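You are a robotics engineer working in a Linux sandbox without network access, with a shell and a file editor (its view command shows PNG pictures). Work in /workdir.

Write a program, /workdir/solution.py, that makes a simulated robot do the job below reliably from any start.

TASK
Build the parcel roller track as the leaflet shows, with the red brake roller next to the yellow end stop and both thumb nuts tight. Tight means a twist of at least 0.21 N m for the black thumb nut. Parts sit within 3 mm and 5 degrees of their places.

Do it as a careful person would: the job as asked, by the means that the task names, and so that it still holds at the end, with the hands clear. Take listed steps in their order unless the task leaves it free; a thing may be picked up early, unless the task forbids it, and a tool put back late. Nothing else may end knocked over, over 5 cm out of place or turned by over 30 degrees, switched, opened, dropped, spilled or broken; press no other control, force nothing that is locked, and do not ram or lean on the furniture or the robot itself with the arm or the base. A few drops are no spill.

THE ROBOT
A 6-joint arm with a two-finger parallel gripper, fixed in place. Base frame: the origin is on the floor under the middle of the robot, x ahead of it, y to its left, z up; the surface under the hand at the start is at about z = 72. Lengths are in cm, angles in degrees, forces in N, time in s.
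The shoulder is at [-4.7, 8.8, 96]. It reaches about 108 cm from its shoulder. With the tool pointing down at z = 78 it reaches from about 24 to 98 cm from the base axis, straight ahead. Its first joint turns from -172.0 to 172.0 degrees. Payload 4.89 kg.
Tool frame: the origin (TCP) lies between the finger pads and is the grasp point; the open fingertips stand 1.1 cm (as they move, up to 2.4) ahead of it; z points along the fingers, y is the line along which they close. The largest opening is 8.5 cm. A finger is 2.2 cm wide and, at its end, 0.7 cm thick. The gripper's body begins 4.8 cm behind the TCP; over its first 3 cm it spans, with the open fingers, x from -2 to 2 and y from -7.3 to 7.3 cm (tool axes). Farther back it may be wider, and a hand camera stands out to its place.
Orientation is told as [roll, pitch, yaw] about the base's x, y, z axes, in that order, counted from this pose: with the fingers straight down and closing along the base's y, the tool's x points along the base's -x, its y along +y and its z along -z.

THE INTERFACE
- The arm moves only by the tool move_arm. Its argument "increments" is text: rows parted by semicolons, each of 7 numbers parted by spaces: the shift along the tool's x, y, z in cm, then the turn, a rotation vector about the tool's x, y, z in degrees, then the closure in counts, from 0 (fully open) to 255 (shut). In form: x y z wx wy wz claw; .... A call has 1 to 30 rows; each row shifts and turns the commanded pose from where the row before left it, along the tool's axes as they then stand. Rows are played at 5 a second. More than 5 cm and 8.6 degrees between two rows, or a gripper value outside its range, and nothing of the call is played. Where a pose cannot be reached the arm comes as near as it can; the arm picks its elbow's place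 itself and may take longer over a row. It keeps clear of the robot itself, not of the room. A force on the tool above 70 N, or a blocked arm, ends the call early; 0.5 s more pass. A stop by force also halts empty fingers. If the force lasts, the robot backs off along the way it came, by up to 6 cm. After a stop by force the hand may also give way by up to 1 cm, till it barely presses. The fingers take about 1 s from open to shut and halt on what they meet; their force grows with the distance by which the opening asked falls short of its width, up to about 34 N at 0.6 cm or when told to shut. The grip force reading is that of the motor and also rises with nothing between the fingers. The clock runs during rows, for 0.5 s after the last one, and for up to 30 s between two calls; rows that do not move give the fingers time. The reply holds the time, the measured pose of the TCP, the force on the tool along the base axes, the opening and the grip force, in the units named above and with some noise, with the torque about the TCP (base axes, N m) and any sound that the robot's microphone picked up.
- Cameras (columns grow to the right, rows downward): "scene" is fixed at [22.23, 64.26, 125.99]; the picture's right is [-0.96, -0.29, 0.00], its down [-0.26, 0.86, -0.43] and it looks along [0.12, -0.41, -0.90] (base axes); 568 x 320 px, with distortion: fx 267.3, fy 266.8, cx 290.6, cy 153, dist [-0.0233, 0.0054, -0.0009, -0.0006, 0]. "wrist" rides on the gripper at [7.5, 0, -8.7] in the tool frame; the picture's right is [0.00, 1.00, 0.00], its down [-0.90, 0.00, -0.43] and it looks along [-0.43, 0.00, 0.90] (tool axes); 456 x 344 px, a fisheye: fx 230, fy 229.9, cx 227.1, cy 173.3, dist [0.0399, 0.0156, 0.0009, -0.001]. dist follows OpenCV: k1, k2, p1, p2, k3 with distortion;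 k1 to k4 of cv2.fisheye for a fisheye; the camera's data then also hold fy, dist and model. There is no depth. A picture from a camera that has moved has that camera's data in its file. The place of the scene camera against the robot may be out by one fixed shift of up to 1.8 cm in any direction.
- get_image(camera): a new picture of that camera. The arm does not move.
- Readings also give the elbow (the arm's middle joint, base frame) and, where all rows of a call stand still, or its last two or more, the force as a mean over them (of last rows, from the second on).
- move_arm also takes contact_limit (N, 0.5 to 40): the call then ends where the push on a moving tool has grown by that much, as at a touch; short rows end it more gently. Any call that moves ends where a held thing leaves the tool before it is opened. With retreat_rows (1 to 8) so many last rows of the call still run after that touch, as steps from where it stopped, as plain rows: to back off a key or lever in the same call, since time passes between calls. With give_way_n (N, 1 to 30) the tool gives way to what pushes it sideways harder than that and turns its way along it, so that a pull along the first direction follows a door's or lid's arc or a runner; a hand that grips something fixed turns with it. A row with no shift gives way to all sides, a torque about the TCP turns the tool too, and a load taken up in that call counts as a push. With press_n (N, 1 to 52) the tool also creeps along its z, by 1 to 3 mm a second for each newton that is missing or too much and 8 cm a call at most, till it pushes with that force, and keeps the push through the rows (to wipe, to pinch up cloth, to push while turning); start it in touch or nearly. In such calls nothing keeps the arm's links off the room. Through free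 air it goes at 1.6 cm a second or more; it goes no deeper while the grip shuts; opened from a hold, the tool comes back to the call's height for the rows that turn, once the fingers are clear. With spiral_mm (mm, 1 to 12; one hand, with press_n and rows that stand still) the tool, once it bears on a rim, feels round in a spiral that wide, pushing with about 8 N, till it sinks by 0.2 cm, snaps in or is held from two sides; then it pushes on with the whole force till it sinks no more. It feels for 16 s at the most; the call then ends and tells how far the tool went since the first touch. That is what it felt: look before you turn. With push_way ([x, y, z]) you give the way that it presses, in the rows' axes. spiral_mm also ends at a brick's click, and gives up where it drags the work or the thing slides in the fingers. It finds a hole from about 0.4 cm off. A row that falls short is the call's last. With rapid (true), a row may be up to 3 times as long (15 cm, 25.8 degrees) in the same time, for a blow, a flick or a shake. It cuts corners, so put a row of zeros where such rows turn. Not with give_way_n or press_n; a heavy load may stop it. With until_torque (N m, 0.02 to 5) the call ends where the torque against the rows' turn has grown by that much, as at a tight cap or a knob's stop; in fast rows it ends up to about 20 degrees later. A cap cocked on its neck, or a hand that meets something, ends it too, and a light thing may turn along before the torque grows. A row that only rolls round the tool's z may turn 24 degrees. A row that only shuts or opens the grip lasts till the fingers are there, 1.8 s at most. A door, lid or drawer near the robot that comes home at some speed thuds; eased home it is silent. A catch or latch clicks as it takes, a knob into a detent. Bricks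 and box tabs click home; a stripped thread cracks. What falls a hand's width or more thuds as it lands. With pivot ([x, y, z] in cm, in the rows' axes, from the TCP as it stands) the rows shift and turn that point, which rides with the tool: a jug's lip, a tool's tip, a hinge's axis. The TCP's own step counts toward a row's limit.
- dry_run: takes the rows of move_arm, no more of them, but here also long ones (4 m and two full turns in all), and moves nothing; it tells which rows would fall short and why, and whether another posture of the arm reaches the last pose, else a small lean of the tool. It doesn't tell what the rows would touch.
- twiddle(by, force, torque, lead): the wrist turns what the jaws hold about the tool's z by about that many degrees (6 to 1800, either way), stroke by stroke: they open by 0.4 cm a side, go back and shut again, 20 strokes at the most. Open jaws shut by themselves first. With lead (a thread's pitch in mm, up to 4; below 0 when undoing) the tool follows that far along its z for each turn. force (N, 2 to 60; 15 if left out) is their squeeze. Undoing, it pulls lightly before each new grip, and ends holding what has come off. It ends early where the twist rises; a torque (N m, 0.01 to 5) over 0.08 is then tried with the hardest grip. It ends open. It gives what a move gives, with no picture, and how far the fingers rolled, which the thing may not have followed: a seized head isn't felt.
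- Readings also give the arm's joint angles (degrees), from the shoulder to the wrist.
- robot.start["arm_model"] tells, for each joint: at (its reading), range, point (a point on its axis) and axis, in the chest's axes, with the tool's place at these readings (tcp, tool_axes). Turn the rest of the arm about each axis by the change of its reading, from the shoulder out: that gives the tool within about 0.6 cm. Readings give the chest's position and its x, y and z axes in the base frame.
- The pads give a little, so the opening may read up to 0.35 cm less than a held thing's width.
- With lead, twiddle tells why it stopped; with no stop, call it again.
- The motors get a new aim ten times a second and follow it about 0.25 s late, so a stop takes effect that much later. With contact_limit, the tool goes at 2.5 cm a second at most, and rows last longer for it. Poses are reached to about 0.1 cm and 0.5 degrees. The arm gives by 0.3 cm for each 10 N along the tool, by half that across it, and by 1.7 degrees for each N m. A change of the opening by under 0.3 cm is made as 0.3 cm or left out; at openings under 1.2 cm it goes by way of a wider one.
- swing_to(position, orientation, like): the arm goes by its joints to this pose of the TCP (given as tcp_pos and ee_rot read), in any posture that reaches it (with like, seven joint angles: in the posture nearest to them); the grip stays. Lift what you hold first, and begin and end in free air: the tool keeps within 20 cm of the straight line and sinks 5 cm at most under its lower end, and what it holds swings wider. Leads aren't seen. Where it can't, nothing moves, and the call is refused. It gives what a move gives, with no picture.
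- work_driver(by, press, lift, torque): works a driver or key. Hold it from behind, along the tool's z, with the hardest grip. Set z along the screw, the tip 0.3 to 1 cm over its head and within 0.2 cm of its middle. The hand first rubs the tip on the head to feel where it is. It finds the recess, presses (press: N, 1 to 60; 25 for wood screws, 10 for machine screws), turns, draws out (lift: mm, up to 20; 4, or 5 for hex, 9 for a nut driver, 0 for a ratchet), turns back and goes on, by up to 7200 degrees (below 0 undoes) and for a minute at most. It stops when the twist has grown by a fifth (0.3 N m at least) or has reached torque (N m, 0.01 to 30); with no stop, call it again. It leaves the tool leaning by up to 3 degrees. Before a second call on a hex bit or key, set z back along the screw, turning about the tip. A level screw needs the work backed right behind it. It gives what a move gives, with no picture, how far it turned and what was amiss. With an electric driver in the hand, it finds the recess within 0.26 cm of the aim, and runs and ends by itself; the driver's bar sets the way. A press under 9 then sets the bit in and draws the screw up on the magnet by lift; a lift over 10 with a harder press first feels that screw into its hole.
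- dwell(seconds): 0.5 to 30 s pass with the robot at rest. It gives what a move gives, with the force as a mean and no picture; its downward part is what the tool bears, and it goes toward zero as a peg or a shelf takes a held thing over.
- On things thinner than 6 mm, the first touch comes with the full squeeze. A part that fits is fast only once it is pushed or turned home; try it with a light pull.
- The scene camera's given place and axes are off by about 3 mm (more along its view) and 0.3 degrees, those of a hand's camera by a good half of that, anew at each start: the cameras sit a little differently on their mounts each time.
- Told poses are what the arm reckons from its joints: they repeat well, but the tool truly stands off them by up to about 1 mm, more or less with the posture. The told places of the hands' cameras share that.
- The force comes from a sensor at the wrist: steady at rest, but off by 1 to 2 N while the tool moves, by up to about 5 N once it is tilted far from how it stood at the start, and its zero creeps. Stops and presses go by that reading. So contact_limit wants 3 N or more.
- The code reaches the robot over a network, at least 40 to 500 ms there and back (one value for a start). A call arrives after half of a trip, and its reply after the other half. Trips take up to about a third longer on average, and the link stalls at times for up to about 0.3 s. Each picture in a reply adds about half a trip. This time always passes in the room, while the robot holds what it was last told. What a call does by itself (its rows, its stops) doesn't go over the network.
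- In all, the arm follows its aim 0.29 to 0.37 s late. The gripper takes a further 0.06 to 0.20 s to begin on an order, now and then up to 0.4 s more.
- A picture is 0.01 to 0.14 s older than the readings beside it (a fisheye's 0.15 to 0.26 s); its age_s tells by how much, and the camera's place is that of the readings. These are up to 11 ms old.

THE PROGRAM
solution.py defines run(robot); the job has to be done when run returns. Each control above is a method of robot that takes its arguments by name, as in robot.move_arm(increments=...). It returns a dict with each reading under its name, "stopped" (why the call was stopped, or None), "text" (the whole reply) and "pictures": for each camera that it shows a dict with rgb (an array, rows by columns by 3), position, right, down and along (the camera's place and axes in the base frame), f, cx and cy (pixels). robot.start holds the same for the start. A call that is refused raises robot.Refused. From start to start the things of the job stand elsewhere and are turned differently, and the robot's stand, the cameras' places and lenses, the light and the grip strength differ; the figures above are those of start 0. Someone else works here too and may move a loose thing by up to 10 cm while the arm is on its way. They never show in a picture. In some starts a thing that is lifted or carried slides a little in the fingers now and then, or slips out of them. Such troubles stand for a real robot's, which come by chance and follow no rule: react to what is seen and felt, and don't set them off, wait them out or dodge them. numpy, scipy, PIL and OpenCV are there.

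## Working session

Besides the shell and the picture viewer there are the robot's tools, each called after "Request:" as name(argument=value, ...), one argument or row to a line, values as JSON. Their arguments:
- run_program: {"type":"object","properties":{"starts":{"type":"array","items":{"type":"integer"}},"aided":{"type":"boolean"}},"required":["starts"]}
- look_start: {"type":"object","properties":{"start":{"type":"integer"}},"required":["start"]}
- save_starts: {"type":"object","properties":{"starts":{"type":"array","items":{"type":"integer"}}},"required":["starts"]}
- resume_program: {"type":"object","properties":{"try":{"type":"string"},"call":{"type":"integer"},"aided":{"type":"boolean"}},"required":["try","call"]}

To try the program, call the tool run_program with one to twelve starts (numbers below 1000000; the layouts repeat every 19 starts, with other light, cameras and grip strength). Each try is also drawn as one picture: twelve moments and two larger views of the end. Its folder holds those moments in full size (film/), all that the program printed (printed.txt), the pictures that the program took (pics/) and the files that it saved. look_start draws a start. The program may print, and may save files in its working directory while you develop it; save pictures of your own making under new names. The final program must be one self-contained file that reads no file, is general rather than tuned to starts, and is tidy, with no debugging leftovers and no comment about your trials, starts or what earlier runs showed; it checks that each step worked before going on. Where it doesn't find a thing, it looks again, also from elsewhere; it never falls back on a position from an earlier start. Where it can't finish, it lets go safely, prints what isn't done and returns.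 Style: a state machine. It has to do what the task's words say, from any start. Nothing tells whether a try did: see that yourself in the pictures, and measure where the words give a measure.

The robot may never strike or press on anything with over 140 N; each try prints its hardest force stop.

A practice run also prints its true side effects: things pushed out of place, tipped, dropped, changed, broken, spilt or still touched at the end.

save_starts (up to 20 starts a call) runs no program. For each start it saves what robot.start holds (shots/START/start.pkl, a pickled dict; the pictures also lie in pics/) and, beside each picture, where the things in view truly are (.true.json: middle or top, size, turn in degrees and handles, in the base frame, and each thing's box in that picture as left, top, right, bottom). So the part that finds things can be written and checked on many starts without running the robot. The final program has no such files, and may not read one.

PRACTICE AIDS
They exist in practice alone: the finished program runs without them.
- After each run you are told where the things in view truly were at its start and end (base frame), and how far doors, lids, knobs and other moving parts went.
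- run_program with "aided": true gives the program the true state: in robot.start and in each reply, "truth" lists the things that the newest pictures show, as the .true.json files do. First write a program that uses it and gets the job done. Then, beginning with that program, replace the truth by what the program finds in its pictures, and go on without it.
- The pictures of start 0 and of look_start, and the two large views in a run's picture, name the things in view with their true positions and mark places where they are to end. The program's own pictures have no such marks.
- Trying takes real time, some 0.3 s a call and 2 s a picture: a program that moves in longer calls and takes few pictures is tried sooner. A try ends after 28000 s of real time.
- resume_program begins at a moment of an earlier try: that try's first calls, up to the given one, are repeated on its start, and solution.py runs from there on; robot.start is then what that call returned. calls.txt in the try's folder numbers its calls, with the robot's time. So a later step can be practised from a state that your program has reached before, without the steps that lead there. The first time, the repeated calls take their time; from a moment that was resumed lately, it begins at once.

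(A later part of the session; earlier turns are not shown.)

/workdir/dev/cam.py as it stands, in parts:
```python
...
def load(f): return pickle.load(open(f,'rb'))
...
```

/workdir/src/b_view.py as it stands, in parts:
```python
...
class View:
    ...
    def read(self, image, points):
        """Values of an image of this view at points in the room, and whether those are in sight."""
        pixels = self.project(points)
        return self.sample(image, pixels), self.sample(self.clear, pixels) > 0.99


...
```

Request:
run_program(
  starts=[8,9,10,11,12,13,14,15,16,17,18],
  aided=true,
)

```text
start 8: the program ran to its end; ended at 279 s after 173 calls; force stops 0; side effects: none; picture: runs/009_start8/film.png
truly, at the start (base frame, cm): roller track frame middle [34.2, 67.9, 76.8], turned 3.0 degrees; steel track roller middle [-11.2, 66.0, 74.8], turned 0.0 degrees; steel track roller middle [0.0, 65.9, 74.8], turned 0.0 degrees; steel track roller middle [5.6, 65.9, 74.8], turned 0.0 degrees; steel track roller middle [11.2, 65.8, 74.8], turned 0.0 degrees; red brake roller middle [-5.6, 65.9, 74.8], turned 0.0 degrees; yellow end stop middle [57.1, 69.7, 73.8], turned -2.0 degrees; black thumb nut middle [64.0, 65.5, 73.2], turned -92.0 degrees; black thumb nut middle [64.3, 73.5, 73.2], turned -92.0 degrees; end stop tray middle [60.6, 69.6, 72.4], turned -2.0 degrees
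truly, at the end (base frame, cm): roller track frame middle [34.1, 67.6, 76.8], turned 2.0 degrees; steel track roller middle [36.5, 67.7, 75.8], turned 2.0 degrees; steel track roller middle [31.3, 67.5, 75.8], turned 2.0 degrees; steel track roller middle [26.2, 67.3, 75.8], turned 2.0 degrees; steel track roller middle [21.0, 67.1, 75.8], turned 2.0 degrees; red brake roller middle [41.7, 67.9, 75.8], turned 2.0 degrees; yellow end stop middle [47.9, 68.1, 78.4], turned 2.0 degrees; black thumb nut middle [48.2, 63.1, 81.3], turned -48.0 degrees; black thumb nut middle [47.9, 73.1, 81.3], turned -53.0 degrees; end stop tray middle [60.6, 69.6, 72.4], turned -2.0 degrees; roller track leaflet middle [44.0, 101.7, 85.3], turned -20.0 degrees; red tape gun middle [78.6, 70.3, 74.9], turned 92.0 degrees
EVENT spiral
EVENT spiral

start 9: the program ran to its end; ended at 353 s after 173 calls; force stops 0; side effects: none; picture: runs/009_start9/film.png
truly, at the start (base frame, cm): roller track frame middle [39.5, 49.9, 76.8], turned -7.0 degrees; steel track roller middle [-6.2, 63.8, 74.8], turned 1.0 degrees; steel track roller middle [5.0, 64.0, 74.8], turned 1.0 degrees; steel track roller middle [10.6, 64.2, 74.8], turned 1.0 degrees; steel track roller middle [16.2, 64.3, 74.8], turned 1.0 degrees; red brake roller middle [-0.6, 63.9, 74.8], turned 1.0 degrees; yellow end stop middle [63.0, 55.0, 73.8], turned 0.0 degrees; black thumb nut middle [70.0, 51.0, 73.2], turned -90.0 degrees; black thumb nut middle [70.0, 59.0, 73.2], turned -90.0 degrees; roller cradle middle [5.0, 64.0, 73.8], turned 1.0 degrees
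truly, at the end (base frame, cm): roller track frame middle [39.4, 49.8, 76.8], turned -7.0 degrees; steel track roller middle [41.8, 49.6, 75.8], turned -7.0 degrees; steel track roller middle [36.7, 50.2, 75.8], turned -7.0 degrees; steel track roller middle [31.5, 50.8, 75.8], turned -7.0 degrees; steel track roller middle [26.4, 51.4, 75.8], turned -7.0 degrees; red brake roller middle [47.0, 48.9, 75.8], turned -7.0 degrees; yellow end stop middle [53.2, 48.2, 78.4], turned -8.0 degrees; black thumb nut middle [52.7, 43.2, 81.3], turned -47.0 degrees; black thumb nut middle [53.8, 53.2, 81.3], turned -51.0 degrees; end stop tray middle [66.5, 55.0, 72.4], turned 0.0 degrees; red tape gun middle [83.6, 55.4, 74.9], turned 92.0 degrees; roller track leaflet middle [44.3, 85.8, 85.3], turned 7.0 degrees; new waybill label middle [96.5, 49.5, 79.5], turned 0.0 degrees; label feeder middle [96.5, 52.1, 75.7], turned 0.0 degrees
EVENT spiral
EVENT spiral

start 10: the program ran to its end; ended at 269 s after 170 calls; force stops 0; side effects: none; picture: runs/009_start10/film.png
truly, at the start (base frame, cm): roller track frame middle [38.6, 53.4, 76.8], turned 5.0 degrees; steel track roller middle [-5.9, 52.7, 74.8], turned 0.0 degrees; steel track roller middle [5.3, 52.6, 74.8], turned 0.0 degrees; steel track roller middle [10.9, 52.5, 74.8], turned 0.0 degrees; steel track roller middle [16.5, 52.5, 74.8], turned 0.0 degrees; red brake roller middle [-0.3, 52.6, 74.8], turned 0.0 degrees; yellow end stop middle [62.8, 55.3, 73.8], turned 4.0 degrees; black thumb nut middle [70.0, 51.7, 73.2], turned -86.0 degrees; black thumb nut middle [69.5, 59.7, 73.2], turned -86.0 degrees; roller cradle middle [5.3, 52.6, 73.8], turned 0.0 degrees
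truly, at the end (base frame, cm): roller track frame middle [38.6, 53.3, 76.8], turned 5.0 degrees; steel track roller middle [41.0, 53.5, 75.8], turned 4.0 degrees; steel track roller middle [35.7, 53.2, 75.8], turned 4.0 degrees; steel track roller middle [30.6, 52.7, 75.8], turned 4.0 degrees; steel track roller middle [25.4, 52.3, 75.8], turned 5.0 degrees; red brake roller middle [46.2, 54.0, 75.8], turned 4.0 degrees; yellow end stop middle [52.4, 54.5, 78.4], turned 4.0 degrees; black thumb nut middle [52.8, 49.4, 81.3], turned -32.0 degrees; black thumb nut middle [52.0, 59.4, 81.3], turned -40.0 degrees; end stop tray middle [66.3, 55.5, 72.4], turned 4.0 degrees; roller track leaflet middle [41.3, 87.9, 85.3], turned 13.0 degrees; red tape gun middle [83.6, 55.4, 74.9], turned 92.0 degrees
EVENT spiral
EVENT spiral

start 11: the program ran to its end; ended at 248 s after 168 calls; force stops 0; side effects: none; picture: runs/009_start11/film.png
truly, at the start (base frame, cm): roller track frame middle [38.0, 56.0, 76.8], turned 0.0 degrees; steel track roller middle [-6.4, 62.8, 74.8], turned -6.0 degrees; steel track roller middle [4.7, 61.7, 74.8], turned -6.0 degrees; steel track roller middle [10.3, 61.1, 74.8], turned -6.0 degrees; steel track roller middle [15.9, 60.6, 74.8], turned -6.0 degrees; red brake roller middle [-0.8, 62.2, 74.8], turned -6.0 degrees; yellow end stop middle [60.7, 59.9, 73.8], turned -2.0 degrees; black thumb nut middle [67.6, 55.6, 73.2], turned -92.0 degrees; black thumb nut middle [67.9, 63.6, 73.2], turned -92.0 degrees
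truly, at the end (base frame, cm): roller track frame middle [38.0, 56.0, 76.8], turned 0.0 degrees; steel track roller middle [40.4, 56.1, 75.8], turned 0.0 degrees; steel track roller middle [35.2, 56.0, 75.8], turned 0.0 degrees; steel track roller middle [30.0, 56.1, 75.8], turned 0.0 degrees; steel track roller middle [24.8, 56.0, 75.8], turned 0.0 degrees; red brake roller middle [45.6, 56.1, 75.8], turned 0.0 degrees; yellow end stop middle [51.9, 56.0, 78.4], turned 0.0 degrees; black thumb nut middle [51.9, 51.1, 81.3], turned -45.0 degrees; black thumb nut middle [51.9, 61.1, 81.3], turned -46.0 degrees; end stop tray middle [64.9, 59.3, 72.4], turned -2.0 degrees; roller track leaflet middle [51.0, 85.1, 85.3], turned 6.0 degrees; red tape gun middle [83.6, 60.3, 74.9], turned 92.0 degrees
EVENT spiral
EVENT moved before hover {'name': 'black thumb nut', 'centre': [67.9, 63.6, 73.2], 'size': [2.9, 2.9, 1.6], 'y

start 12: the program ran to its end; ended at 249 s after 168 calls; force stops 0; side effects: none; picture: runs/009_start12/film.png
truly, at the start (base frame, cm): roller track frame middle [39.7, 67.9, 76.8], turned 6.0 degrees; steel track roller middle [-6.3, 76.7, 74.8], turned -2.0 degrees; steel track roller middle [4.9, 76.4, 74.8], turned -2.0 degrees; steel track roller middle [10.5, 76.3, 74.8], turned -2.0 degrees; steel track roller middle [16.1, 76.1, 74.8], turned -2.0 degrees; red brake roller middle [-0.7, 76.6, 74.8], turned -2.0 degrees; yellow end stop middle [63.0, 65.0, 73.8], turned 0.0 degrees; black thumb nut middle [70.0, 61.0, 73.2], turned -90.0 degrees; black thumb nut middle [70.0, 69.0, 73.2], turned -90.0 degrees; roller cradle middle [4.9, 76.4, 73.8], turned -2.0 degrees
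truly, at the end (base frame, cm): roller track frame middle [39.7, 68.0, 76.8], turned 6.0 degrees; steel track roller middle [42.1, 68.2, 75.8], turned 6.0 degrees; steel track roller middle [36.9, 67.7, 75.8], turned 6.0 degrees; steel track roller middle [31.8, 67.1, 75.8], turned 6.0 degrees; steel track roller middle [26.5, 66.7, 75.8], turned 6.0 degrees; red brake roller middle [47.2, 68.8, 75.8], turned 6.0 degrees; yellow end stop middle [53.5, 69.4, 78.4], turned 6.0 degrees; black thumb nut middle [53.0, 74.4, 81.3], turned -39.0 degrees; black thumb nut middle [54.0, 64.5, 81.3], turned -42.0 degrees; roller track leaflet middle [49.9, 94.9, 85.3], turned 8.0 degrees; end stop tray middle [66.5, 65.0, 72.4], turned 0.0 degrees; red tape gun middle [83.6, 65.3, 74.9], turned 92.0 degrees

start 13: the program ran to its end; ended at 323 s after 175 calls; force stops 0; side effects: none; picture: runs/009_start13/film.png
truly, at the start (base frame, cm): roller track frame middle [72.7, 31.7, 76.8], turned -52.0 degrees; steel track roller middle [37.7, 60.0, 74.8], turned -43.0 degrees; steel track roller middle [45.8, 52.3, 74.8], turned -43.0 degrees; steel track roller middle [49.9, 48.5, 74.8], turned -43.0 degrees; steel track roller middle [54.0, 44.6, 74.8], turned -43.0 degrees; red brake roller middle [41.8, 56.2, 74.8], turned -43.0 degrees; yellow end stop middle [89.0, 13.9, 73.8], turned -49.0 degrees; black thumb nut middle [90.5, 6.0, 73.2], turned -139.0 degrees; black thumb nut middle [96.6, 11.2, 73.2], turned -139.0 degrees
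truly, at the end (base frame, cm): roller track frame middle [72.7, 31.7, 76.8], turned -53.0 degrees; steel track roller middle [74.1, 29.8, 75.8], turned -53.0 degrees; steel track roller middle [71.0, 34.0, 75.8], turned -52.0 degrees; steel track roller middle [67.8, 38.1, 75.8], turned -52.0 degrees; steel track roller middle [64.6, 42.2, 75.8], turned -52.0 degrees; red brake roller middle [77.4, 25.7, 75.8], turned -52.0 degrees; yellow end stop middle [81.1, 20.7, 78.4], turned -53.0 degrees; black thumb nut middle [77.1, 17.6, 81.3], turned -103.0 degrees; black thumb nut middle [85.1, 23.7, 81.3], turned -111.0 degrees; end stop tray middle [91.3, 11.3, 72.4], turned -49.0 degrees; roller track leaflet middle [93.3, 49.3, 85.3], turned -51.0 degrees; red tape gun middle [101.8, -2.3, 74.9], turned 47.0 degrees
EVENT inhand over steel [0.   0.11 0.36] tilt 0 yaw -52.0 -52.7 3.12
EVENT inhand over steel [-0.04  0.19  0.53] tilt 0 yaw -52.0 -52.7 3.12
EVENT moved before hover {'name': 'black thumb nut', 'centre': [96.6, 11.2, 73.2], 'size': [2.9, 2.9, 1.6], 'y

start 14: the program ran to its end; ended at 308 s after 174 calls; force stops 0; side effects: none; picture: runs/009_start14/film.png
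truly, at the start (base frame, cm): roller track frame middle [38.7, 61.8, 76.8], turned 4.0 degrees; steel track roller middle [-6.6, 57.1, 74.8], turned 1.0 degrees; steel track roller middle [4.6, 57.2, 74.8], turned 1.0 degrees; steel track roller middle [10.2, 57.2, 74.8], turned 1.0 degrees; steel track roller middle [15.8, 57.3, 74.8], turned 1.0 degrees; red brake roller middle [-1.0, 57.1, 74.8], turned 1.0 degrees; yellow end stop middle [63.6, 62.5, 73.8], turned -1.0 degrees; roller cradle middle [4.6, 57.2, 73.8], turned 1.0 degrees
truly, at the end (base frame, cm): roller track frame middle [38.7, 61.8, 76.8], turned 4.0 degrees; steel track roller middle [41.1, 62.1, 75.8], turned 4.0 degrees; steel track roller middle [35.9, 61.6, 75.8], turned 4.0 degrees; steel track roller middle [30.7, 61.2, 75.8], turned 4.0 degrees; steel track roller middle [25.5, 60.8, 75.8], turned 4.0 degrees; red brake roller middle [46.3, 62.3, 75.8], turned 4.0 degrees; yellow end stop middle [52.5, 62.8, 78.4], turned 4.0 degrees; black thumb nut middle [52.9, 57.8, 81.3], turned -40.0 degrees; black thumb nut middle [52.2, 67.8, 81.3], turned -40.0 degrees; end stop tray middle [67.1, 62.5, 72.4], turned -1.0 degrees; roller track leaflet middle [46.8, 92.7, 85.3], turned 14.0 degrees; red tape gun middle [83.6, 65.3, 74.9], turned 92.0 degrees; new brown carton back bottom flap middle [60.5, 72.1, 51.2], turned to 0.0 degrees (shut 90.0, open 0.0); new brown carton front bottom flap middle [43.5, 72.1, 50.2], turned to 0.0 degrees (shut 90.0, open 0.0); new brown carton left bottom flap middle [40.0, 72.5, 50.9], turned to 0.0 degrees (shut 90.0, open 0.0)
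truly, parts that move: new brown carton left bottom flap turns from 90 (shut) to 0 (open) degrees: 0 at the start, 0 to 0 on the way, 0 at the end; new brown carton front bottom flap turns from 90 (shut) to 0 (open) degrees: 0 at the start, 0 to 0 on the way, 0 at the end; new brown carton back bottom flap turns from 90 (shut) to 0 (open) degrees: 0 at the start, 0 to 0 on the way, 0 at the end
EVENT spiral
EVENT moved before closing {'name': 'black thumb nut', 'centre': [70.6, 66.5, 73.2], 'size': [2.9, 2.9, 1.6],

start 15: the program ran to its end; ended at 261 s after 170 calls; force stops 0; side effects: none; picture: runs/009_start15/film.png
truly, at the start (base frame, cm): roller track frame middle [35.7, 54.3, 76.8], turned 1.0 degrees; steel track roller middle [-10.9, 46.7, 74.8], turned 7.0 degrees; steel track roller middle [0.2, 48.1, 74.8], turned 7.0 degrees; steel track roller middle [5.8, 48.8, 74.8], turned 7.0 degrees; steel track roller middle [11.3, 49.5, 74.8], turned 7.0 degrees; red brake roller middle [-5.3, 47.4, 74.8], turned 7.0 degrees; yellow end stop middle [58.0, 50.0, 73.8], turned 0.0 degrees; black thumb nut middle [65.0, 46.0, 73.2], turned -90.0 degrees; black thumb nut middle [65.0, 54.0, 73.2], turned -90.0 degrees; roller cradle middle [0.2, 48.1, 73.8], turned 7.0 degrees
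truly, at the end (base frame, cm): roller track frame middle [35.7, 54.3, 76.8], turned 1.0 degrees; steel track roller middle [38.1, 54.3, 75.8], turned 1.0 degrees; steel track roller middle [32.9, 54.3, 75.8], turned 1.0 degrees; steel track roller middle [27.7, 54.2, 75.8], turned 1.0 degrees; steel track roller middle [22.5, 54.1, 75.8], turned 1.0 degrees; red brake roller middle [43.3, 54.4, 75.8], turned 1.0 degrees; yellow end stop middle [49.6, 54.4, 78.4], turned 1.0 degrees; black thumb nut middle [49.5, 59.4, 81.3], turned -37.0 degrees; black thumb nut middle [49.6, 49.4, 81.3], turned -42.0 degrees; end stop tray middle [61.5, 50.0, 72.4], turned 0.0 degrees; roller track leaflet middle [39.1, 81.0, 85.3], turned 8.0 degrees; red tape gun middle [78.6, 50.4, 74.9], turned 92.0 degrees; orange t-shirt middle [83.6, 84.5, 74.8], its own corners (two of the hem, then the upper outer ends) [[81.8, 78.2, 72.2], [90.5, 81.0, 72.2], [93.2, 84.1, 72.1], [75.4, 80.1, 72.1]], the middle of its top edge [85.7, 94.5, 72.2], 21% lying open
EVENT inhand over brake [ 0.01 -0.15  0.56] tilt 1 yaw 1.0 1.5 3.12
EVENT spiral

start 16: the program ran to its end; ended at 239 s after 170 calls; force stops 0; side effects: none; picture: runs/009_start16/film.png
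truly, at the start (base frame, cm): roller track frame middle [43.6, 67.8, 76.8], turned -1.0 degrees; steel track roller middle [-1.3, 67.5, 74.8], turned 1.0 degrees; steel track roller middle [9.9, 67.7, 74.8], turned 1.0 degrees; steel track roller middle [15.5, 67.7, 74.8], turned 1.0 degrees; steel track roller middle [21.1, 67.8, 74.8], turned 1.0 degrees; red brake roller middle [4.3, 67.6, 74.8], turned 1.0 degrees; yellow end stop middle [66.5, 66.5, 73.8], turned 3.0 degrees; black thumb nut middle [73.7, 63.0, 73.2], turned -87.0 degrees; black thumb nut middle [73.2, 70.9, 73.2], turned -87.0 degrees; roller cradle middle [9.9, 67.7, 73.8], turned 1.0 degrees
truly, at the end (base frame, cm): roller track frame middle [43.6, 67.7, 76.8], turned -1.0 degrees; steel track roller middle [46.0, 67.7, 75.8], turned -1.0 degrees; steel track roller middle [40.8, 67.8, 75.8], turned -1.0 degrees; steel track roller middle [35.6, 67.9, 75.8], turned -1.0 degrees; steel track roller middle [30.4, 68.0, 75.8], turned -2.0 degrees; red brake roller middle [51.3, 67.6, 75.8], turned -1.0 degrees; yellow end stop middle [57.5, 67.4, 78.4], turned -2.0 degrees; black thumb nut middle [57.6, 72.4, 81.3], turned -46.0 degrees; black thumb nut middle [57.4, 62.4, 81.3], turned -47.0 degrees; roller track leaflet middle [53.7, 90.3, 85.3], turned 3.0 degrees; end stop tray middle [70.0, 66.7, 72.4], turned 3.0 degrees; red tape gun middle [88.6, 65.3, 74.9], turned 92.0 degrees
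EVENT inhand over steel [-0.    0.01  0.36] tilt 0 yaw -1.0 -1.0 3.13
EVENT spiral
EVENT inhand over nut [-0.01  0.1  -0.35] tilt 0 yaw -45.0 -42.8 2.79

start 17: the program ran to its end; ended at 94 s after 51 calls; force stops 0; side effects: track roller4 is still touched; picture: runs/009_start17/film.png
truly, at the start (base frame, cm): roller track frame middle [34.6, 51.9, 76.8], turned 5.0 degrees; steel track roller middle [-12.3, 58.8, 74.8], turned -1.0 degrees; steel track roller middle [-1.1, 58.6, 74.8], turned -1.0 degrees; steel track roller middle [4.5, 58.5, 74.8], turned -1.0 degrees; steel track roller middle [10.1, 58.4, 74.8], turned -1.0 degrees; red brake roller middle [-6.7, 58.7, 74.8], turned -1.0 degrees; yellow end stop middle [58.6, 53.7, 73.8], turned 1.0 degrees; black thumb nut middle [65.6, 49.9, 73.2], turned -89.0 degrees; black thumb nut middle [65.5, 57.9, 73.2], turned -89.0 degrees; roller cradle middle [-1.1, 58.6, 73.8], turned -1.0 degrees
truly, at the end (base frame, cm): roller track frame middle [34.6, 51.9, 76.8], turned 5.0 degrees; steel track roller middle [-12.3, 58.8, 74.8], turned -1.0 degrees; steel track roller middle [-1.1, 58.6, 74.8], turned -1.0 degrees; steel track roller middle [16.2, 55.0, 73.6], turned -175.0 degrees; steel track roller middle [21.5, 50.7, 75.8], turned -175.0 degrees; red brake roller middle [-6.7, 58.7, 74.8], turned -1.0 degrees; yellow end stop middle [58.6, 53.7, 73.8], turned 1.0 degrees; black thumb nut middle [65.6, 49.9, 73.2], turned -89.0 degrees; black thumb nut middle [65.5, 57.9, 73.2], turned -89.0 degrees; roller cradle middle [-1.1, 58.6, 73.8], turned -1.0 degrees; roller track leaflet middle [44.0, 82.2, 85.3], turned -16.0 degrees
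EVENT lost over steel [21.4 50.7 80.7] [{'name': 'steel track roller', 'centre': [-12.3, 58.8, 74.8], 'size': 
EVENT lies [{'name': 'steel track roller', 'centre': [-12.3, 58.8, 74.8], 'size': [3.2, 19.0, 3.2], 'yaw': -1.
EVENT lies [{'name': 'steel track roller', 'centre': [-12.3, 58.8, 74.8], 'size': [3.2, 19.0, 3.2], 'yaw': -1.
EVENT lost over steel [19.3 51.6 80.7] [{'name': 'steel track roller', 'centre': [-12.3, 58.8, 74.8], 'size': 
EVENT lies [{'name': 'steel track roller', 'centre': [-12.3, 58.8, 74.8], 'size': [3.2, 19.0, 3.2], 'yaw': -1.
EVENT lies [{'name': 'steel track roller', 'centre': [-12.3, 58.8, 74.8], 'size': [3.2, 19.0, 3.2], 'yaw': -1.
EVENT moved before closing {'name': 'steel track roller', 'centre': [16.6, 55.0, 73.6], 'size': [3.2, 19.0, 3.

start 18: the program ran to its end; ended at 260 s after 169 calls; force stops 0; side effects: none; picture: runs/009_start18/film.png
truly, at the start (base frame, cm): roller track frame middle [38.9, 55.6, 76.8], turned -8.0 degrees; steel track roller middle [-5.3, 56.7, 74.8], turned 2.0 degrees; steel track roller middle [5.9, 57.1, 74.8], turned 2.0 degrees; steel track roller middle [11.5, 57.3, 74.8], turned 2.0 degrees; steel track roller middle [17.1, 57.5, 74.8], turned 2.0 degrees; red brake roller middle [0.3, 56.9, 74.8], turned 2.0 degrees; yellow end stop middle [62.1, 61.7, 73.8], turned -1.0 degrees; black thumb nut middle [69.1, 57.6, 73.2], turned -91.0 degrees; black thumb nut middle [69.1, 65.6, 73.2], turned -91.0 degrees; roller cradle middle [5.9, 57.1, 73.8], turned 2.0 degrees
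truly, at the end (base frame, cm): roller track frame middle [38.9, 55.5, 76.8], turned -8.0 degrees; steel track roller middle [41.3, 55.3, 75.8], turned -8.0 degrees; steel track roller middle [36.1, 56.0, 75.8], turned -8.0 degrees; steel track roller middle [31.0, 56.7, 75.8], turned -8.0 degrees; steel track roller middle [25.8, 57.4, 75.8], turned -8.0 degrees; red brake roller middle [46.4, 54.4, 75.8], turned -8.0 degrees; yellow end stop middle [52.6, 53.6, 78.4], turned -8.0 degrees; black thumb nut middle [51.9, 48.6, 81.3], turned -53.0 degrees; black thumb nut middle [53.4, 58.5, 81.3], turned -56.0 degrees; end stop tray middle [65.6, 61.6, 72.4], turned -1.0 degrees; roller track leaflet middle [41.6, 86.6, 85.3], turned -3.0 degrees; red tape gun middle [83.6, 55.3, 74.9], turned 92.0 degrees; new waybill label middle [96.5, 49.5, 79.5], turned 0.0 degrees
EVENT inhand over nut [-0.1  -0.06 -0.31] tilt 0 yaw -53.0 -52.8 2.79
EVENT spiral
```

```bash
cd /workdir; for s in 8 9 10 11 12 13 14 15 16 17 18; do echo "== $s $(grep CAL runs/009_start$s/log.txt | cut -c1-75)"; grep -E "EVENT (spiral|inhand|moved)|depth|pic down" runs/009_start$s/log.txt | sed -E "s/'size'[^}]*\}//g; s/'name': //g" | tr '\n' ' ' | sed -E 's/\[[0-9]+\] pic down//g; s/ +/ /g' | cut -c1-700; echo; done
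```

```text
== 8 CAL [34.19 67.84 71.97] 3.17 0.86 1234 [0.13 0.   0.01] [-0.16  0.16 -0.01]
 depth 0.03 steel depth -0.01 steel depth 0.0 steel depth -0.02 steel depth -0.0 brake depth 2.46 stop EVENT spiral depth -0.04 depth 1.52 nut EVENT spiral depth 0.67 depth 0.67 nut 

== 9 CAL [39.51 49.85 72.07] -6.53 0.83 1204 [-0.1  -0.04 -0.09] [-0.24  0.12 -0
 depth -0.01 steel depth 0.01 steel depth -0.01 steel depth 0.0 steel depth -0.01 brake depth 2.6 stop EVENT spiral depth -0.1 depth 1.49 nut EVENT spiral depth 0.69 depth 0.71 nut 

== 10 CAL [38.58 53.43 72.03] 4.88 0.87 1270 [ 0.25  0.15 -0.39] [-0.18  0.19 -0.
 depth 0.0 steel depth 0.0 steel depth 0.0 steel depth 0.02 steel depth 0.03 brake depth 2.54 stop EVENT spiral depth -0.03 depth 0.73 nut depth 1.44 nut EVENT spiral depth 0.45 

== 11 CAL [37.95 56.07 71.93] 0.46 0.87 1266 [ 0.09 -0.05 -0.13] [-0.06  0.16 -0.
 depth -0.02 steel depth 0.0 steel depth 0.01 steel depth -0.0 steel depth 0.93 brake depth 2.63 stop EVENT spiral depth -0.02 depth 0.75 nut EVENT moved before hover {'black thumb nut', 'centre': [67.9, 63.6, 73.2], {'black thumb nut', 'centre': [59.3, 62.5, 73.2], depth 0.76 nut 

== 12 CAL [39.68 67.92 72.03] 6.28 0.86 1224 [0.11 0.1  0.09] [-0.1  -0.02 -0.15]
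 depth 0.0 steel depth 0.0 steel depth -0.01 steel depth 0.0 steel depth 0.01 brake depth -0.01 stop depth 0.75 nut depth 0.72 nut 

== 13 CAL [72.75 31.65 71.94] -52.57 0.87 1243 [ 0.07 -0.03  0.12] [-0.21  0.09 -
 depth 0.01 steel EVENT inhand over steel [0. 0.11 0.36] tilt 0 yaw -52.0 -52.7 3.12 depth 0.05 steel depth 0.02 steel EVENT inhand over steel [-0.04 0.19 0.53] tilt 0 yaw -52.0 -52.7 3.12 depth -0.0 steel depth 0.0 brake depth 0.0 stop depth 0.74 nut EVENT moved before hover {'black thumb nut', 'centre': [96.6, 11.2, 73.2], {'black thumb nut', 'centre': [87.6, 11.9, 73.2], depth 0.75 nut 

== 14 CAL [38.56 61.79 71.91] 4.46 0.89 1315 [ 0.06 -0.08 -0.41] [-0.21 -0.01 -0.
 depth -0.01 steel depth 0.01 steel depth 0.03 steel depth 0.26 steel depth 0.03 brake depth 2.6 stop EVENT spiral depth 0.03 depth 0.76 nut EVENT moved before closing {'black thumb nut', 'centre': [70.6, 66.5, 73.2], {'black thumb nut', 'centre': [63.4, 60.5, 73.2], depth 0.75 nut 

== 15 CAL [35.59 54.27 71.91] 0.97 0.85 1243 [ 0.18  0.03 -0.28] [-0.29  0.38 -0.
 depth 0.01 steel depth -0.03 steel depth 0.0 steel depth -0.01 steel EVENT inhand over brake [ 0.01 -0.15 0.56] tilt 1 yaw 1.0 1.5 3.12 depth 0.1 brake depth 2.56 stop EVENT spiral depth -0.02 depth 0.74 nut depth 0.74 nut 

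== 16 CAL [43.61 67.77 71.96] -1.15 0.87 1287 [ 0.04 -0.12 -0.4 ] [-0.17  0.14 -0
 depth 0.0 steel depth -0.01 steel EVENT inhand over steel [-0. 0.01 0.36] tilt 0 yaw -1.0 -1.0 3.13 depth 0.04 steel depth 0.02 steel depth 0.23 brake depth 2.61 stop EVENT spiral depth 0.02 depth 0.75 nut EVENT inhand over nut [-0.01 0.1 -0.35] tilt 0 yaw -45.0 -42.8 2.79 depth 0.73 nut 

== 17 CAL [34.51 51.86 71.97] 5.09 0.86 1245 [ 0.13  0.01 -0.14] [-0.15  0.22 -0.
EVENT moved before closing {'steel track roller', 'centre': [16.6, 55.0, 73.6], {'steel track roller', 'centre': [16.2, 55.0, 73.6], 

== 18 CAL [38.86 55.49 71.94] -8.14 0.87 1255 [ 0.12 -0.06 -0.28] [-0.17  0.27 -0
 depth 0.0 steel depth -0.01 steel depth 0.03 steel depth 0.18 steel depth -0.01 brake depth 0.0 stop EVENT inhand over nut [-0.1 -0.06 -0.31] tilt 0 yaw -53.0 -52.8 2.79 depth 0.75 nut depth 1.53 nut EVENT spiral depth 0.71 
```

```bash
cd /workdir && sed -n '17,100p' runs/009_start17/log.txt | sed -E "s/'size': [^]]*\], //g; s/'name': //g; s/steel track roller/R/g" | cut -c1-330
```

```text
  part [ 0.01 -0.07  0.  ] -0.1 0.92 88
   [15] move t=34.3 [10.04, 58.32, 79.1] [-0.1, 0.0, 89.1] F[0.0, -0.3, 0.0] T[0.04, 0.01, -0.01] w4.64  
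   [16] move t=37.1 [10.02, 58.32, 75.65] [-0.1, 0.0, 89.1] F[0.52, -0.23, 0.12] T[0.05, 0.04, 0.0] w4.64 {'contact_limit': 8} 
   [17] pic open steel
   [18] move t=39.3 [10.02, 58.33, 75.66] [-0.1, 0.0, 89.0] F[0.58, -0.34, 0.35] T[0.18, 0.05, 0.03] w3.13  
   [19] move t=41.5 [10.04, 58.27, 81.59] [-0.1, 0.0, 89.1] F[0.16, -0.53, -2.27] T[0.07, 0.04, -0.03] w3.13  
   [20] pic lifted steel
   [21] move t=44.3 [21.31, 50.7, 81.61] [0.0, -0.1, 95.4] F[0.76, -0.54, -0.56] T[0.08, 0.05, -0.01] w0.0  ['stopped in row 8: the held thing left the tool; the commanded pose is now the measured one']
   [22] pic over steel
EVENT lost over steel [21.4 50.7 80.7] [{'R', 'centre': [-12.3, 58.8, 74.8], 'yaw': -1.0, 'tilt': 0, 'foot_top_z': [73.2, 76.4]}, {'R', 'centre': [-1.1, 58.6, 74.8], 'yaw': -1.0, 'tilt': 0, 'foot_top_z': [73.2, 76.4]}, {'R', 'centre': [4.5, 58.5, 74.8], 'yaw': -1.0, 'tilt': 0, 'foot_top_z': [73.2, 76.4]}, {'R', 'centre': [21.4, 
   [23] move t=47.1 [21.3, 50.7, 81.6] [0.0, -0.1, 95.4] F[0.41, -0.36, 0.01] T[0.03, 0.13, -0.01] w8.53  
   [24] move t=50.0 [21.27, 50.68, 94.99] [0.1, 0.0, 88.9] F[0.39, -0.52, 0.09] T[0.05, 0.07, -0.02] w8.53  
   [25] pic lost steel
EVENT lies [{'R', 'centre': [-12.3, 58.8, 74.8], 'yaw': -1.0, 'tilt': 0, 'foot_top_z': [73.2, 76.4]}, {'R', 'centre': [-1.1, 58.6, 74.8], 'yaw': -1.0, 'tilt': 0, 'foot_top_z': [73.2, 76.4]}, {'R', 'centre': [4.5, 58.5, 74.8], 'yaw': -1.0, 'tilt': 0, 'foot_top_z': [73.2, 76.4]}]
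   [26] move t=53.9 [21.28, 50.71, 90.08] [0.0, 0.2, 29.1] F[0.67, -0.04, 0.03] T[0.02, 0.08, -0.01] w8.53  
   [27] pic lost steel
EVENT lies [{'R', 'centre': [-12.3, 58.8, 74.8], 'yaw': -1.0, 'tilt': 0, 'foot_top_z': [73.2, 76.4]}, {'R', 'centre': [-1.1, 58.6, 74.8], 'yaw': -1.0, 'tilt': 0, 'foot_top_z': [73.2, 76.4]}, {'R', 'centre': [4.5, 58.5, 74.8], 'yaw': -1.0, 'tilt': 0, 'foot_top_z': [73.2, 76.4]}]
   [28] move t=57.9 [4.47, 58.45, 92.02] [0.0, 0.0, 95.2] F[0.47, -0.41, -0.04] T[0.07, 0.09, -0.02] w8.53  
   [29] pic survey steel
   [30] move t=60.8 [4.49, 58.52, 80.59] [-0.2, -0.1, 88.8] F[0.41, -0.22, -0.32] T[0.11, 0.02, 0.0] w4.64  
   [31] pic hover steel
  part [-0.   -0.07  0.  ] -0.2 0.84 81
   [32] move t=62.5 [4.47, 58.42, 79.1] [-0.2, -0.1, 88.8] F[-0.1, -0.2, 0.4] T[0.04, -0.03, 0.0] w4.64  
   [33] move t=65.3 [4.46, 58.43, 75.55] [-0.2, -0.1, 88.8] F[0.2, -0.3, -0.01] T[0.03, 0.03, -0.01] w4.64 {'contact_limit': 8} 
   [34] pic open steel
   [35] move t=67.4 [4.46, 58.43, 75.57] [-0.2, -0.1, 88.8] F[0.09, -0.36, 0.17] T[0.19, 0.04, 0.01] w3.13  
   [36] move t=69.5 [4.47, 58.39, 81.57] [-0.2, -0.1, 88.8] F[0.27, -0.33, -2.23] T[0.03, 0.03, -0.01] w3.13  
   [37] pic lifted steel
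   [38] move t=72.3 [19.27, 51.59, 81.53] [0.1, -0.4, 94.4] F[0.1, -0.1, 0.1] T[0.01, 0.0, -0.02] w0.0  ['stopped in row 7: the held thing left the tool; the commanded pose is now the measured one']
   [39] pic over steel
EVENT lost over steel [19.3 51.6 80.7] [{'R', 'centre': [-12.3, 58.8, 74.8], 'yaw': -1.0, 'tilt': 0, 'foot_top_z': [73.2, 76.4]}, {'R', 'centre': [-1.1, 58.6, 74.8], 'yaw': -1.0, 'tilt': 0, 'foot_top_z': [73.2, 76.4]}, {'R', 'centre': [16.6, 55.0, 73.6], 'yaw': -175.0, 'tilt': 149, 'foot_top_z': [71.4, 75.8]}, {'R', 'centre': [2
   [40] move t=75.2 [19.27, 51.59, 81.53] [0.0, -0.3, 94.3] F[0.0, 0.1, -0.05] T[0.01, -0.04, -0.02] w8.5  
   [41] move t=78.0 [19.23, 51.61, 95.04] [0.2, -0.2, 88.7] F[0.11, -0.39, 0.25] T[0.02, -0.05, -0.03] w8.5  
   [42] pic lost steel
EVENT lies [{'R', 'centre': [-12.3, 58.8, 74.8], 'yaw': -1.0, 'tilt': 0, 'foot_top_z': [73.2, 76.4]}, {'R', 'centre': [-1.1, 58.6, 74.8], 'yaw': -1.0, 'tilt': 0, 'foot_top_z': [73.2, 76.4]}, {'R', 'centre': [16.6, 55.0, 73.6], 'yaw': -175.0, 'tilt': 149, 'foot_top_z': [71.4, 75.8]}]
   [43] move t=82.0 [19.25, 51.61, 90.05] [0.1, 0.0, 29.0] F[0.03, -0.17, -0.04] T[-0.02, 0.0, 0.01] w8.5  
   [44] pic lost steel
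EVENT lies [{'R', 'centre': [-12.3, 58.8, 74.8], 'yaw': -1.0, 'tilt': 0, 'foot_top_z': [73.2, 76.4]}, {'R', 'centre': [-1.1, 58.6, 74.8], 'yaw': -1.0, 'tilt': 0, 'foot_top_z': [73.2, 76.4]}, {'R', 'centre': [16.6, 55.0, 73.6], 'yaw': -175.0, 'tilt': 149, 'foot_top_z': [71.4, 75.8]}]
   [45] move t=86.1 [16.62, 55.02, 92.07] [-0.1, 0.0, 95.0] F[0.3, -0.52, 0.02] T[0.08, 0.03, 0.0] w8.5  
   [46] pic survey steel
   [47] move t=89.3 [16.61, 55.02, 79.41] [-0.1, 0.0, 95.0] F[0.59, 0.03, 0.04] T[0.02, 0.05, 0.0] w4.61  
   [48] pic hover steel
  part [ 0.   -0.02  0.  ] -0.3 0.9 86
   [49] move t=91.0 [16.53, 55.04, 77.96] [-0.1, 0.0, 95.0] F[-2.2, -0.2, 1.3] T[0.06, 0.03, 0.01] w4.64  
   [50] move t=93.1 [16.37, 54.99, 76.14] [-0.1, 0.0, 94.6] F[-4.8, -1.4, 1.6] T[0.12, 0.06, 0.0] w4.68 {'contact_limit': 8} ['stopped in row 4: the force on the tool changed by as much as was asked; the commanded pose now lies on the ro']
   [51] pic open steel
EVENT moved before closing {'R', 'centre': [16.6, 55.0, 73.6], 'yaw': -175.0, 'tilt': 149, 'foot_top_z': [71.4, 75.8]} {'R', 'centre': [16.2, 55.0, 73.6], 'yaw': -175.0, 'tilt': 162, 'foot_top_z': [71.6, 75.6]}
```

View /workdir/runs/009_start17/film.png

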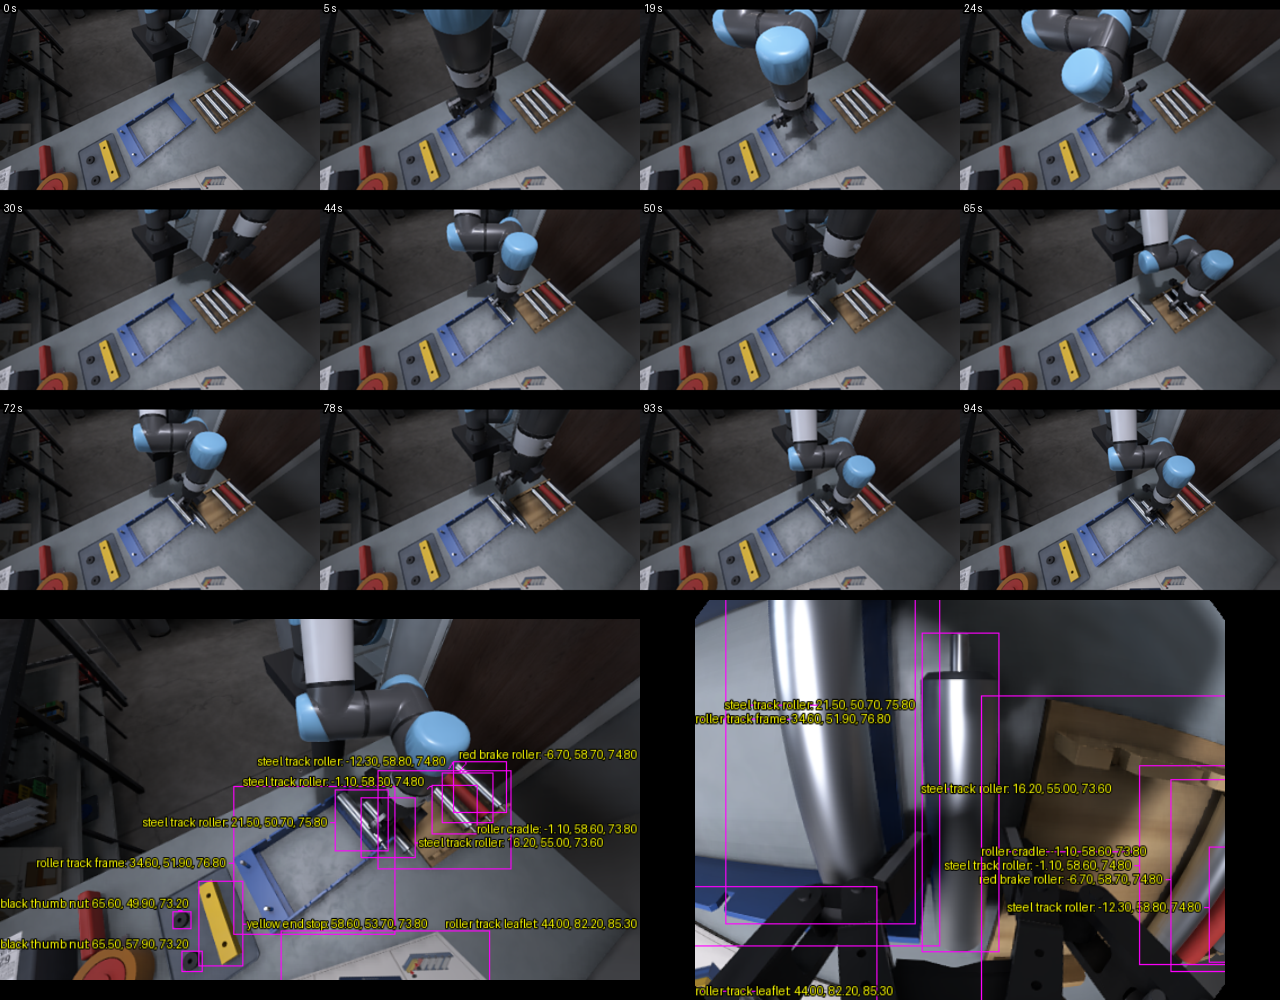

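```bash
cd /workdir && for f in runs/007_start[23]/printed.txt runs/008_start*/printed.txt runs/009_start*/log.txt; do grep -B3 -A1 "EVENT spiral" $f | grep -vE "EVENT|depth" | sed -E "s/\{'(contact|press)[^}]*\}//; s/stopped in row.*//; s/move t=[0-9.]+//; s/the tool went since the first touch//; s/\[[0-9]+\]//" | tr -d '\n' | sed -E 's/ +/ /g; s/ -- /\n   /g' | cut -c1-250 | sed "s|^|$(echo $f | cut -d/ -f2 | cut -c5-) |"; echo; done
```

```text
start2  [59.67, 68.53, 82.32] [-0.1, 0.3, 90.6] F[1.2, 0.0, 1.2] T[-0.02, 0.03, 0.05] w2.99 [' pic down stop [59.77, 68.59, 79.75] [0.3, 0.1, 90.4] F[0.01, -0.54, 4.35] T[0.37, -0.01, 0.09] w2.99 [': [0.12, 0.06, -2.56]', '

start3  [54.05, 73.32, 83.83] [0.0, 0.3, 86.3] F[0.4, 0.0, -0.7] T[-0.06, 0.04, -0.02] w2.81 [' pic down nut [54.03, 73.26, 83.06] [0.0, -0.3, 86.4] F[1.1, -1.46, 6.63] T[-0.07, 0.03, 0.01] w2.81 [': [0.0, -0.02, 0.0]', '

start4  [74.22, 19.24, 82.18] [-0.2, 0.0, 42.4] F[-0.7, -1.1, 0.1] T[0.13, -0.19, 0.0] w3.0 [' pic down stop [74.31, 19.18, 79.56] [0.0, -1.1, 43.3] F[-0.49, -1.1, 2.75] T[0.05, -0.19, -0.01] w3.0 [': [0.06, -0.09, -2.61]', '



start7  [58.75, 51.69, 82.15] [0.0, 0.3, 84.4] F[0.6, -0.3, -1.7] T[0.04, -0.04, -0.05] w3.0 [' pic down stop [58.83, 51.84, 79.48] [0.0, 0.9, 84.7] F[0.42, 0.11, 2.95] T[0.06, -0.06, 0.0] w3.0 [': [0.1, 0.15, -2.55]', '

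start10  [52.5, 54.67, 82.25] [0.3, -0.1, 94.8] F[0.8, 0.1, -1.5] T[-0.02, 0.1, 0.03] w3.0 [' pic down stop [52.38, 54.76, 79.68] [0.0, 0.4, 94.7] F[-0.15, -1.11, 3.65] T[-0.23, 0.02, -0.05] w3.0 [': [-0.12, 0.08, -2.54]', '-- [52.05, 59.7, 83.9] [-0.3, 0.1,

start11  [51.89, 56.15, 82.21] [-0.2, -0.1, 90.6] F[-0.6, -0.5, 0.9] T[0.06, -0.03, 0.03] w3.0 [' pic down stop [51.81, 56.05, 79.56] [0.0, 2.4, 90.1] F[-0.37, -0.14, 3.75] T[-0.08, -0.05, 0.05] w3.0 [': [-0.07, -0.09, -2.63]', '



start14  [52.39, 62.81, 82.19] [-0.3, 0.2, 94.3] F[0.8, 1.2, -0.4] T[-0.18, 0.1, 0.01] w2.99 [' pic down stop [52.43, 62.85, 79.62] [0.1, -0.1, 93.9] F[0.2, 0.25, 2.06] T[0.06, 0.0, 0.02] w2.99 [': [0.07, 0.03, -2.57]', '

start15  [49.46, 54.48, 82.26] [0.1, 0.3, 90.9] F[-0.5, -0.2, -2.1] T[0.03, -0.06, 0.01] w3.01 [' pic down stop [49.44, 54.3, 79.68] [-0.1, -0.2, 91.1] F[-0.39, -0.74, 4.03] T[0.0, -0.03, 0.01] w3.01 [': [0.0, -0.16, -0.01]', '

start16  [57.56, 67.48, 82.28] [-0.1, 0.1, 88.7] F[-0.8, -0.4, -0.1] T[0.06, -0.05, 0.02] w2.99 [' pic down stop [57.51, 67.43, 79.69] [-0.1, 0.7, 88.1] F[-1.61, -1.62, 4.14] T[0.02, -0.06, 0.01] w2.99 [': [-0.07, -0.05, -2.56]', '


start18  [53.33, 58.38, 83.89] [-0.1, -0.2, 81.7] F[-0.4, 2.8, -0.7] T[0.1, 0.07, -0.02] w2.85 [' pic down nut [53.35, 58.38, 83.07] [-0.6, -0.4, 81.6] F[-1.52, 0.37, 6.92] T[-0.02, -0.03, 0.0] w2.85 [': [-0.02, -0.01, -0.02]', '

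start8  [48.05, 68.66, 82.06] [0.1, 0.2, 93.4] F[0.7, 0.1, -0.4] T[-0.02, 0.06, 0.0] w3.01 [' pic down stop [47.95, 68.43, 79.56] [-0.1, -0.3, 92.8] F[0.14, -0.82, 5.44] T[0.05, 0.06, -0.11] w3.01 [': [-0.13, -0.18, -0.04]']-- [48.34, 63.44, 83.98] [0.3, 0.

start9  [53.28, 48.39, 82.33] [-0.1, -0.1, 83.6] F[-0.3, -0.4, 1.8] T[0.01, 0.01, 0.0] w3.0 [' pic down stop [53.31, 48.25, 79.63] [0.1, -0.4, 81.5] F[-0.23, -0.15, 5.8] T[-0.15, -0.1, 1.22] w3.05 [': [-0.03, -0.11, -0.09]']-- [52.65, 43.3, 83.87] [0.1, -0.
```

```bash
cd /workdir && grep -B7 -A6 "depth 0.93" runs/009_start11/log.txt | cut -c1-170; grep -B7 -A3 "depth 0.26" runs/009_start14/log.txt | cut -c1-170; grep -B8 -A3 "EVENT moved before closing" runs/009_start14/log.txt | cut -c1-170
```

```text
   [96] pic lifted brake
   [97] move t=148.9 [45.65, 56.15, 81.46] [-0.1, 0.0, 90.4] F[0.08, 0.01, -2.37] T[0.01, -0.07, 0.01] w3.12  
   [98] move t=150.7 [45.68, 56.17, 78.97] [-0.1, 0.0, 90.4] F[0.0, 0.12, -1.94] T[0.01, -0.05, 0.02] w3.12  
   [99] pic over brake
  refit [ 0.03 -0.02  0.  ] -0.06 0.84 81
   [100] move t=152.2 [45.68, 56.17, 78.97] [-0.1, 0.0, 90.4] F[-0.14, 0.08, -1.74] T[-0.02, -0.02, 0.02] w3.12  
   [101] move t=154.6 [45.63, 56.2, 77.38] [0.0, 0.0, 90.4] F[-3.2, -0.1, -1.9] T[0.07, -0.03, 0.01] w3.12 {'contact_limit': 5} ['stopped in row 9: the force on the tool 
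  depth 0.93
   [102] pic down brake
   [103] move t=155.9 [45.75, 56.19, 77.39] [0.0, 0.0, 90.4] F[-0.62, 0.18, -0.53] T[-0.01, -0.02, 0.0] w4.08  
   [104] move t=157.9 [45.71, 56.18, 82.45] [0.0, 0.0, 90.4] F[0.25, -0.18, -0.12] T[0.04, 0.08, -0.01] w4.08  
   [105] pic left brake
  result [('red brake roller', array([7.6, 0. , 3.9]), 0)]
   [106] move t=161.2 [63.07, 56.11, 92.0] [0.0, 0.0, 90.4] F[0.04, 0.11, 0.19] T[0.01, -0.02, 0.01] w4.08  
   [77] pic lifted steel
   [78] move t=142.9 [41.07, 62.04, 81.52] [0.0, -0.1, 94.6] F[0.63, 0.15, -2.4] T[-0.02, 0.01, 0.01] w3.13  
   [79] move t=144.9 [41.05, 62.02, 79.05] [0.0, -0.1, 94.6] F[0.91, 0.68, -2.35] T[-0.05, 0.12, 0.0] w3.13  
   [80] pic over steel
  refit [0.04 0.01 0.  ] 0.01 0.85 108
   [81] move t=147.1 [41.03, 62.02, 78.97] [0.0, -0.1, 94.6] F[0.9, 0.46, -2.13] T[-0.05, 0.12, 0.01] w3.13  
   [82] move t=149.9 [41.02, 62.08, 76.7] [0.0, -0.1, 94.5] F[-0.3, 0.7, -3.4] T[-0.11, 0.05, -0.01] w3.13 {'contact_limit': 5} ['stopped in row 10: the force on the tool
  depth 0.26
   [83] pic down steel
   [84] move t=152.0 [41.1, 62.04, 76.74] [0.0, -0.1, 94.5] F[0.27, 0.61, -1.05] T[-0.08, 0.06, 0.01] w4.15  
   [85] move t=154.3 [41.11, 62.04, 82.43] [0.0, -0.1, 94.5] F[0.5, -0.14, -0.62] T[0.03, 0.08, -0.01] w4.15  
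   [149] move t=265.3 [64.5, 63.67, 92.04] [0.0, 0.1, 94.3] F[0.25, -0.15, 0.16] T[0.04, 0.0, 0.01] w4.08  
   [150] pic survey nut
   [151] move t=269.3 [70.62, 66.48, 79.89] [0.1, -8.1, 47.7] F[1.09, 0.48, 0.28] T[-0.01, 0.15, 0.02] w4.56  
   [152] pic hover nut
  part [-0.04 -0.03  0.  ] -0.0 0.67 37
   [153] move t=271.1 [70.41, 66.25, 78.54] [0.1, -8.1, 47.7] F[0.8, 1.4, -0.1] T[-0.19, 0.11, 0.0] w4.56  
   [154] move t=273.9 [70.44, 66.27, 75.05] [0.1, -8.1, 47.7] F[0.58, 0.63, 0.24] T[-0.1, 0.07, 0.02] w4.56 {'contact_limit': 8} 
   [155] pic open nut
EVENT moved before closing {'name': 'black thumb nut', 'centre': [70.6, 66.5, 73.2], 'size': [2.9, 2.9, 1.6], 'yaw': -91.0, 'tilt': 0, 'foot_top_z': [72.4, 74.0]} {'name'
   [156] move t=278.6 [64.49, 63.62, 92.01] [-0.1, 0.0, 94.3] F[0.87, 0.25, -0.76] T[-0.06, 0.13, 0.0] w4.56  
   [157] pic survey nut
   [158] move t=282.3 [63.48, 60.49, 79.87] [-0.1, -0.2, 47.5] F[0.9, -0.13, -0.3] T[0.04, 0.12, 0.01] w4.56  
```

```bash
cd /workdir && cat > dev/data.py <<'E'
import glob, pickle, re, os, sys, time
import numpy as np, cv2
def load_src(pattern='src/[a-e]_*.py', g=None):
    exec(compile(''.join(open(f).read() for f in sorted(glob.glob(pattern))),'solution','exec'), g)
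def runs(pats=('runs/007*','runs/008*','runs/009*')):
    for r in sorted(sum([glob.glob(p) for p in pats],[]), key=lambda r:int(r.split('start')[1])):
        f=r+'/log.txt' if os.path.exists(r+'/log.txt') else r+'/printed.txt'
        l=[l for l in open(f) if l.startswith('CAL')][0]
        v=[float(x) for x in re.findall(r'-?\d+\.?\d*',l.split('{')[0])]
        yield r, np.r_[v[7:10],np.radians(v[10:13])], v[:4]
def pics(r, tags=None):
    for f in sorted(glob.glob(r+'/v*.pkl')):
        d=pickle.load(open(f,'rb'))
        if tags is None or d['tag'].startswith(tags): d['file']=f; yield d
def montage(ims, cols, out, scale=1.0):
    ims=[cv2.resize(np.asarray(i,np.uint8),None,fx=scale,fy=scale,interpolation=cv2.INTER_AREA if scale<1 else cv2.INTER_CUBIC) for i in ims]
    h=max(i.shape[0] for i in ims); w=max(i.shape[1] for i in ims)
    M=np.zeros((h*((len(ims)+cols-1)//cols),w*cols,3),np.uint8)
    for k,i in enumerate(ims): M[k//cols*h:k//cols*h+i.shape[0],k%cols*w:k%cols*w+i.shape[1]]=i
    cv2.imwrite(out,M[...,::-1])
E
cat > tmp/m1.py <<'E'
import sys; sys.path.insert(0,'dev'); from data import *
ims=[]
for r,m,F in runs():
    ds=list(pics(r,'survey steel'))
    k=int(r.split('start')[1])
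    if k in (1,2,4,5,8,9,10,12,13,15,16,18): ims.append(ds[0 if k%2 else 2]['rgb'])
montage(ims,4,'tmp/m1.png',0.85)
E
python3 tmp/m1.py
```

```text
(no output)
```

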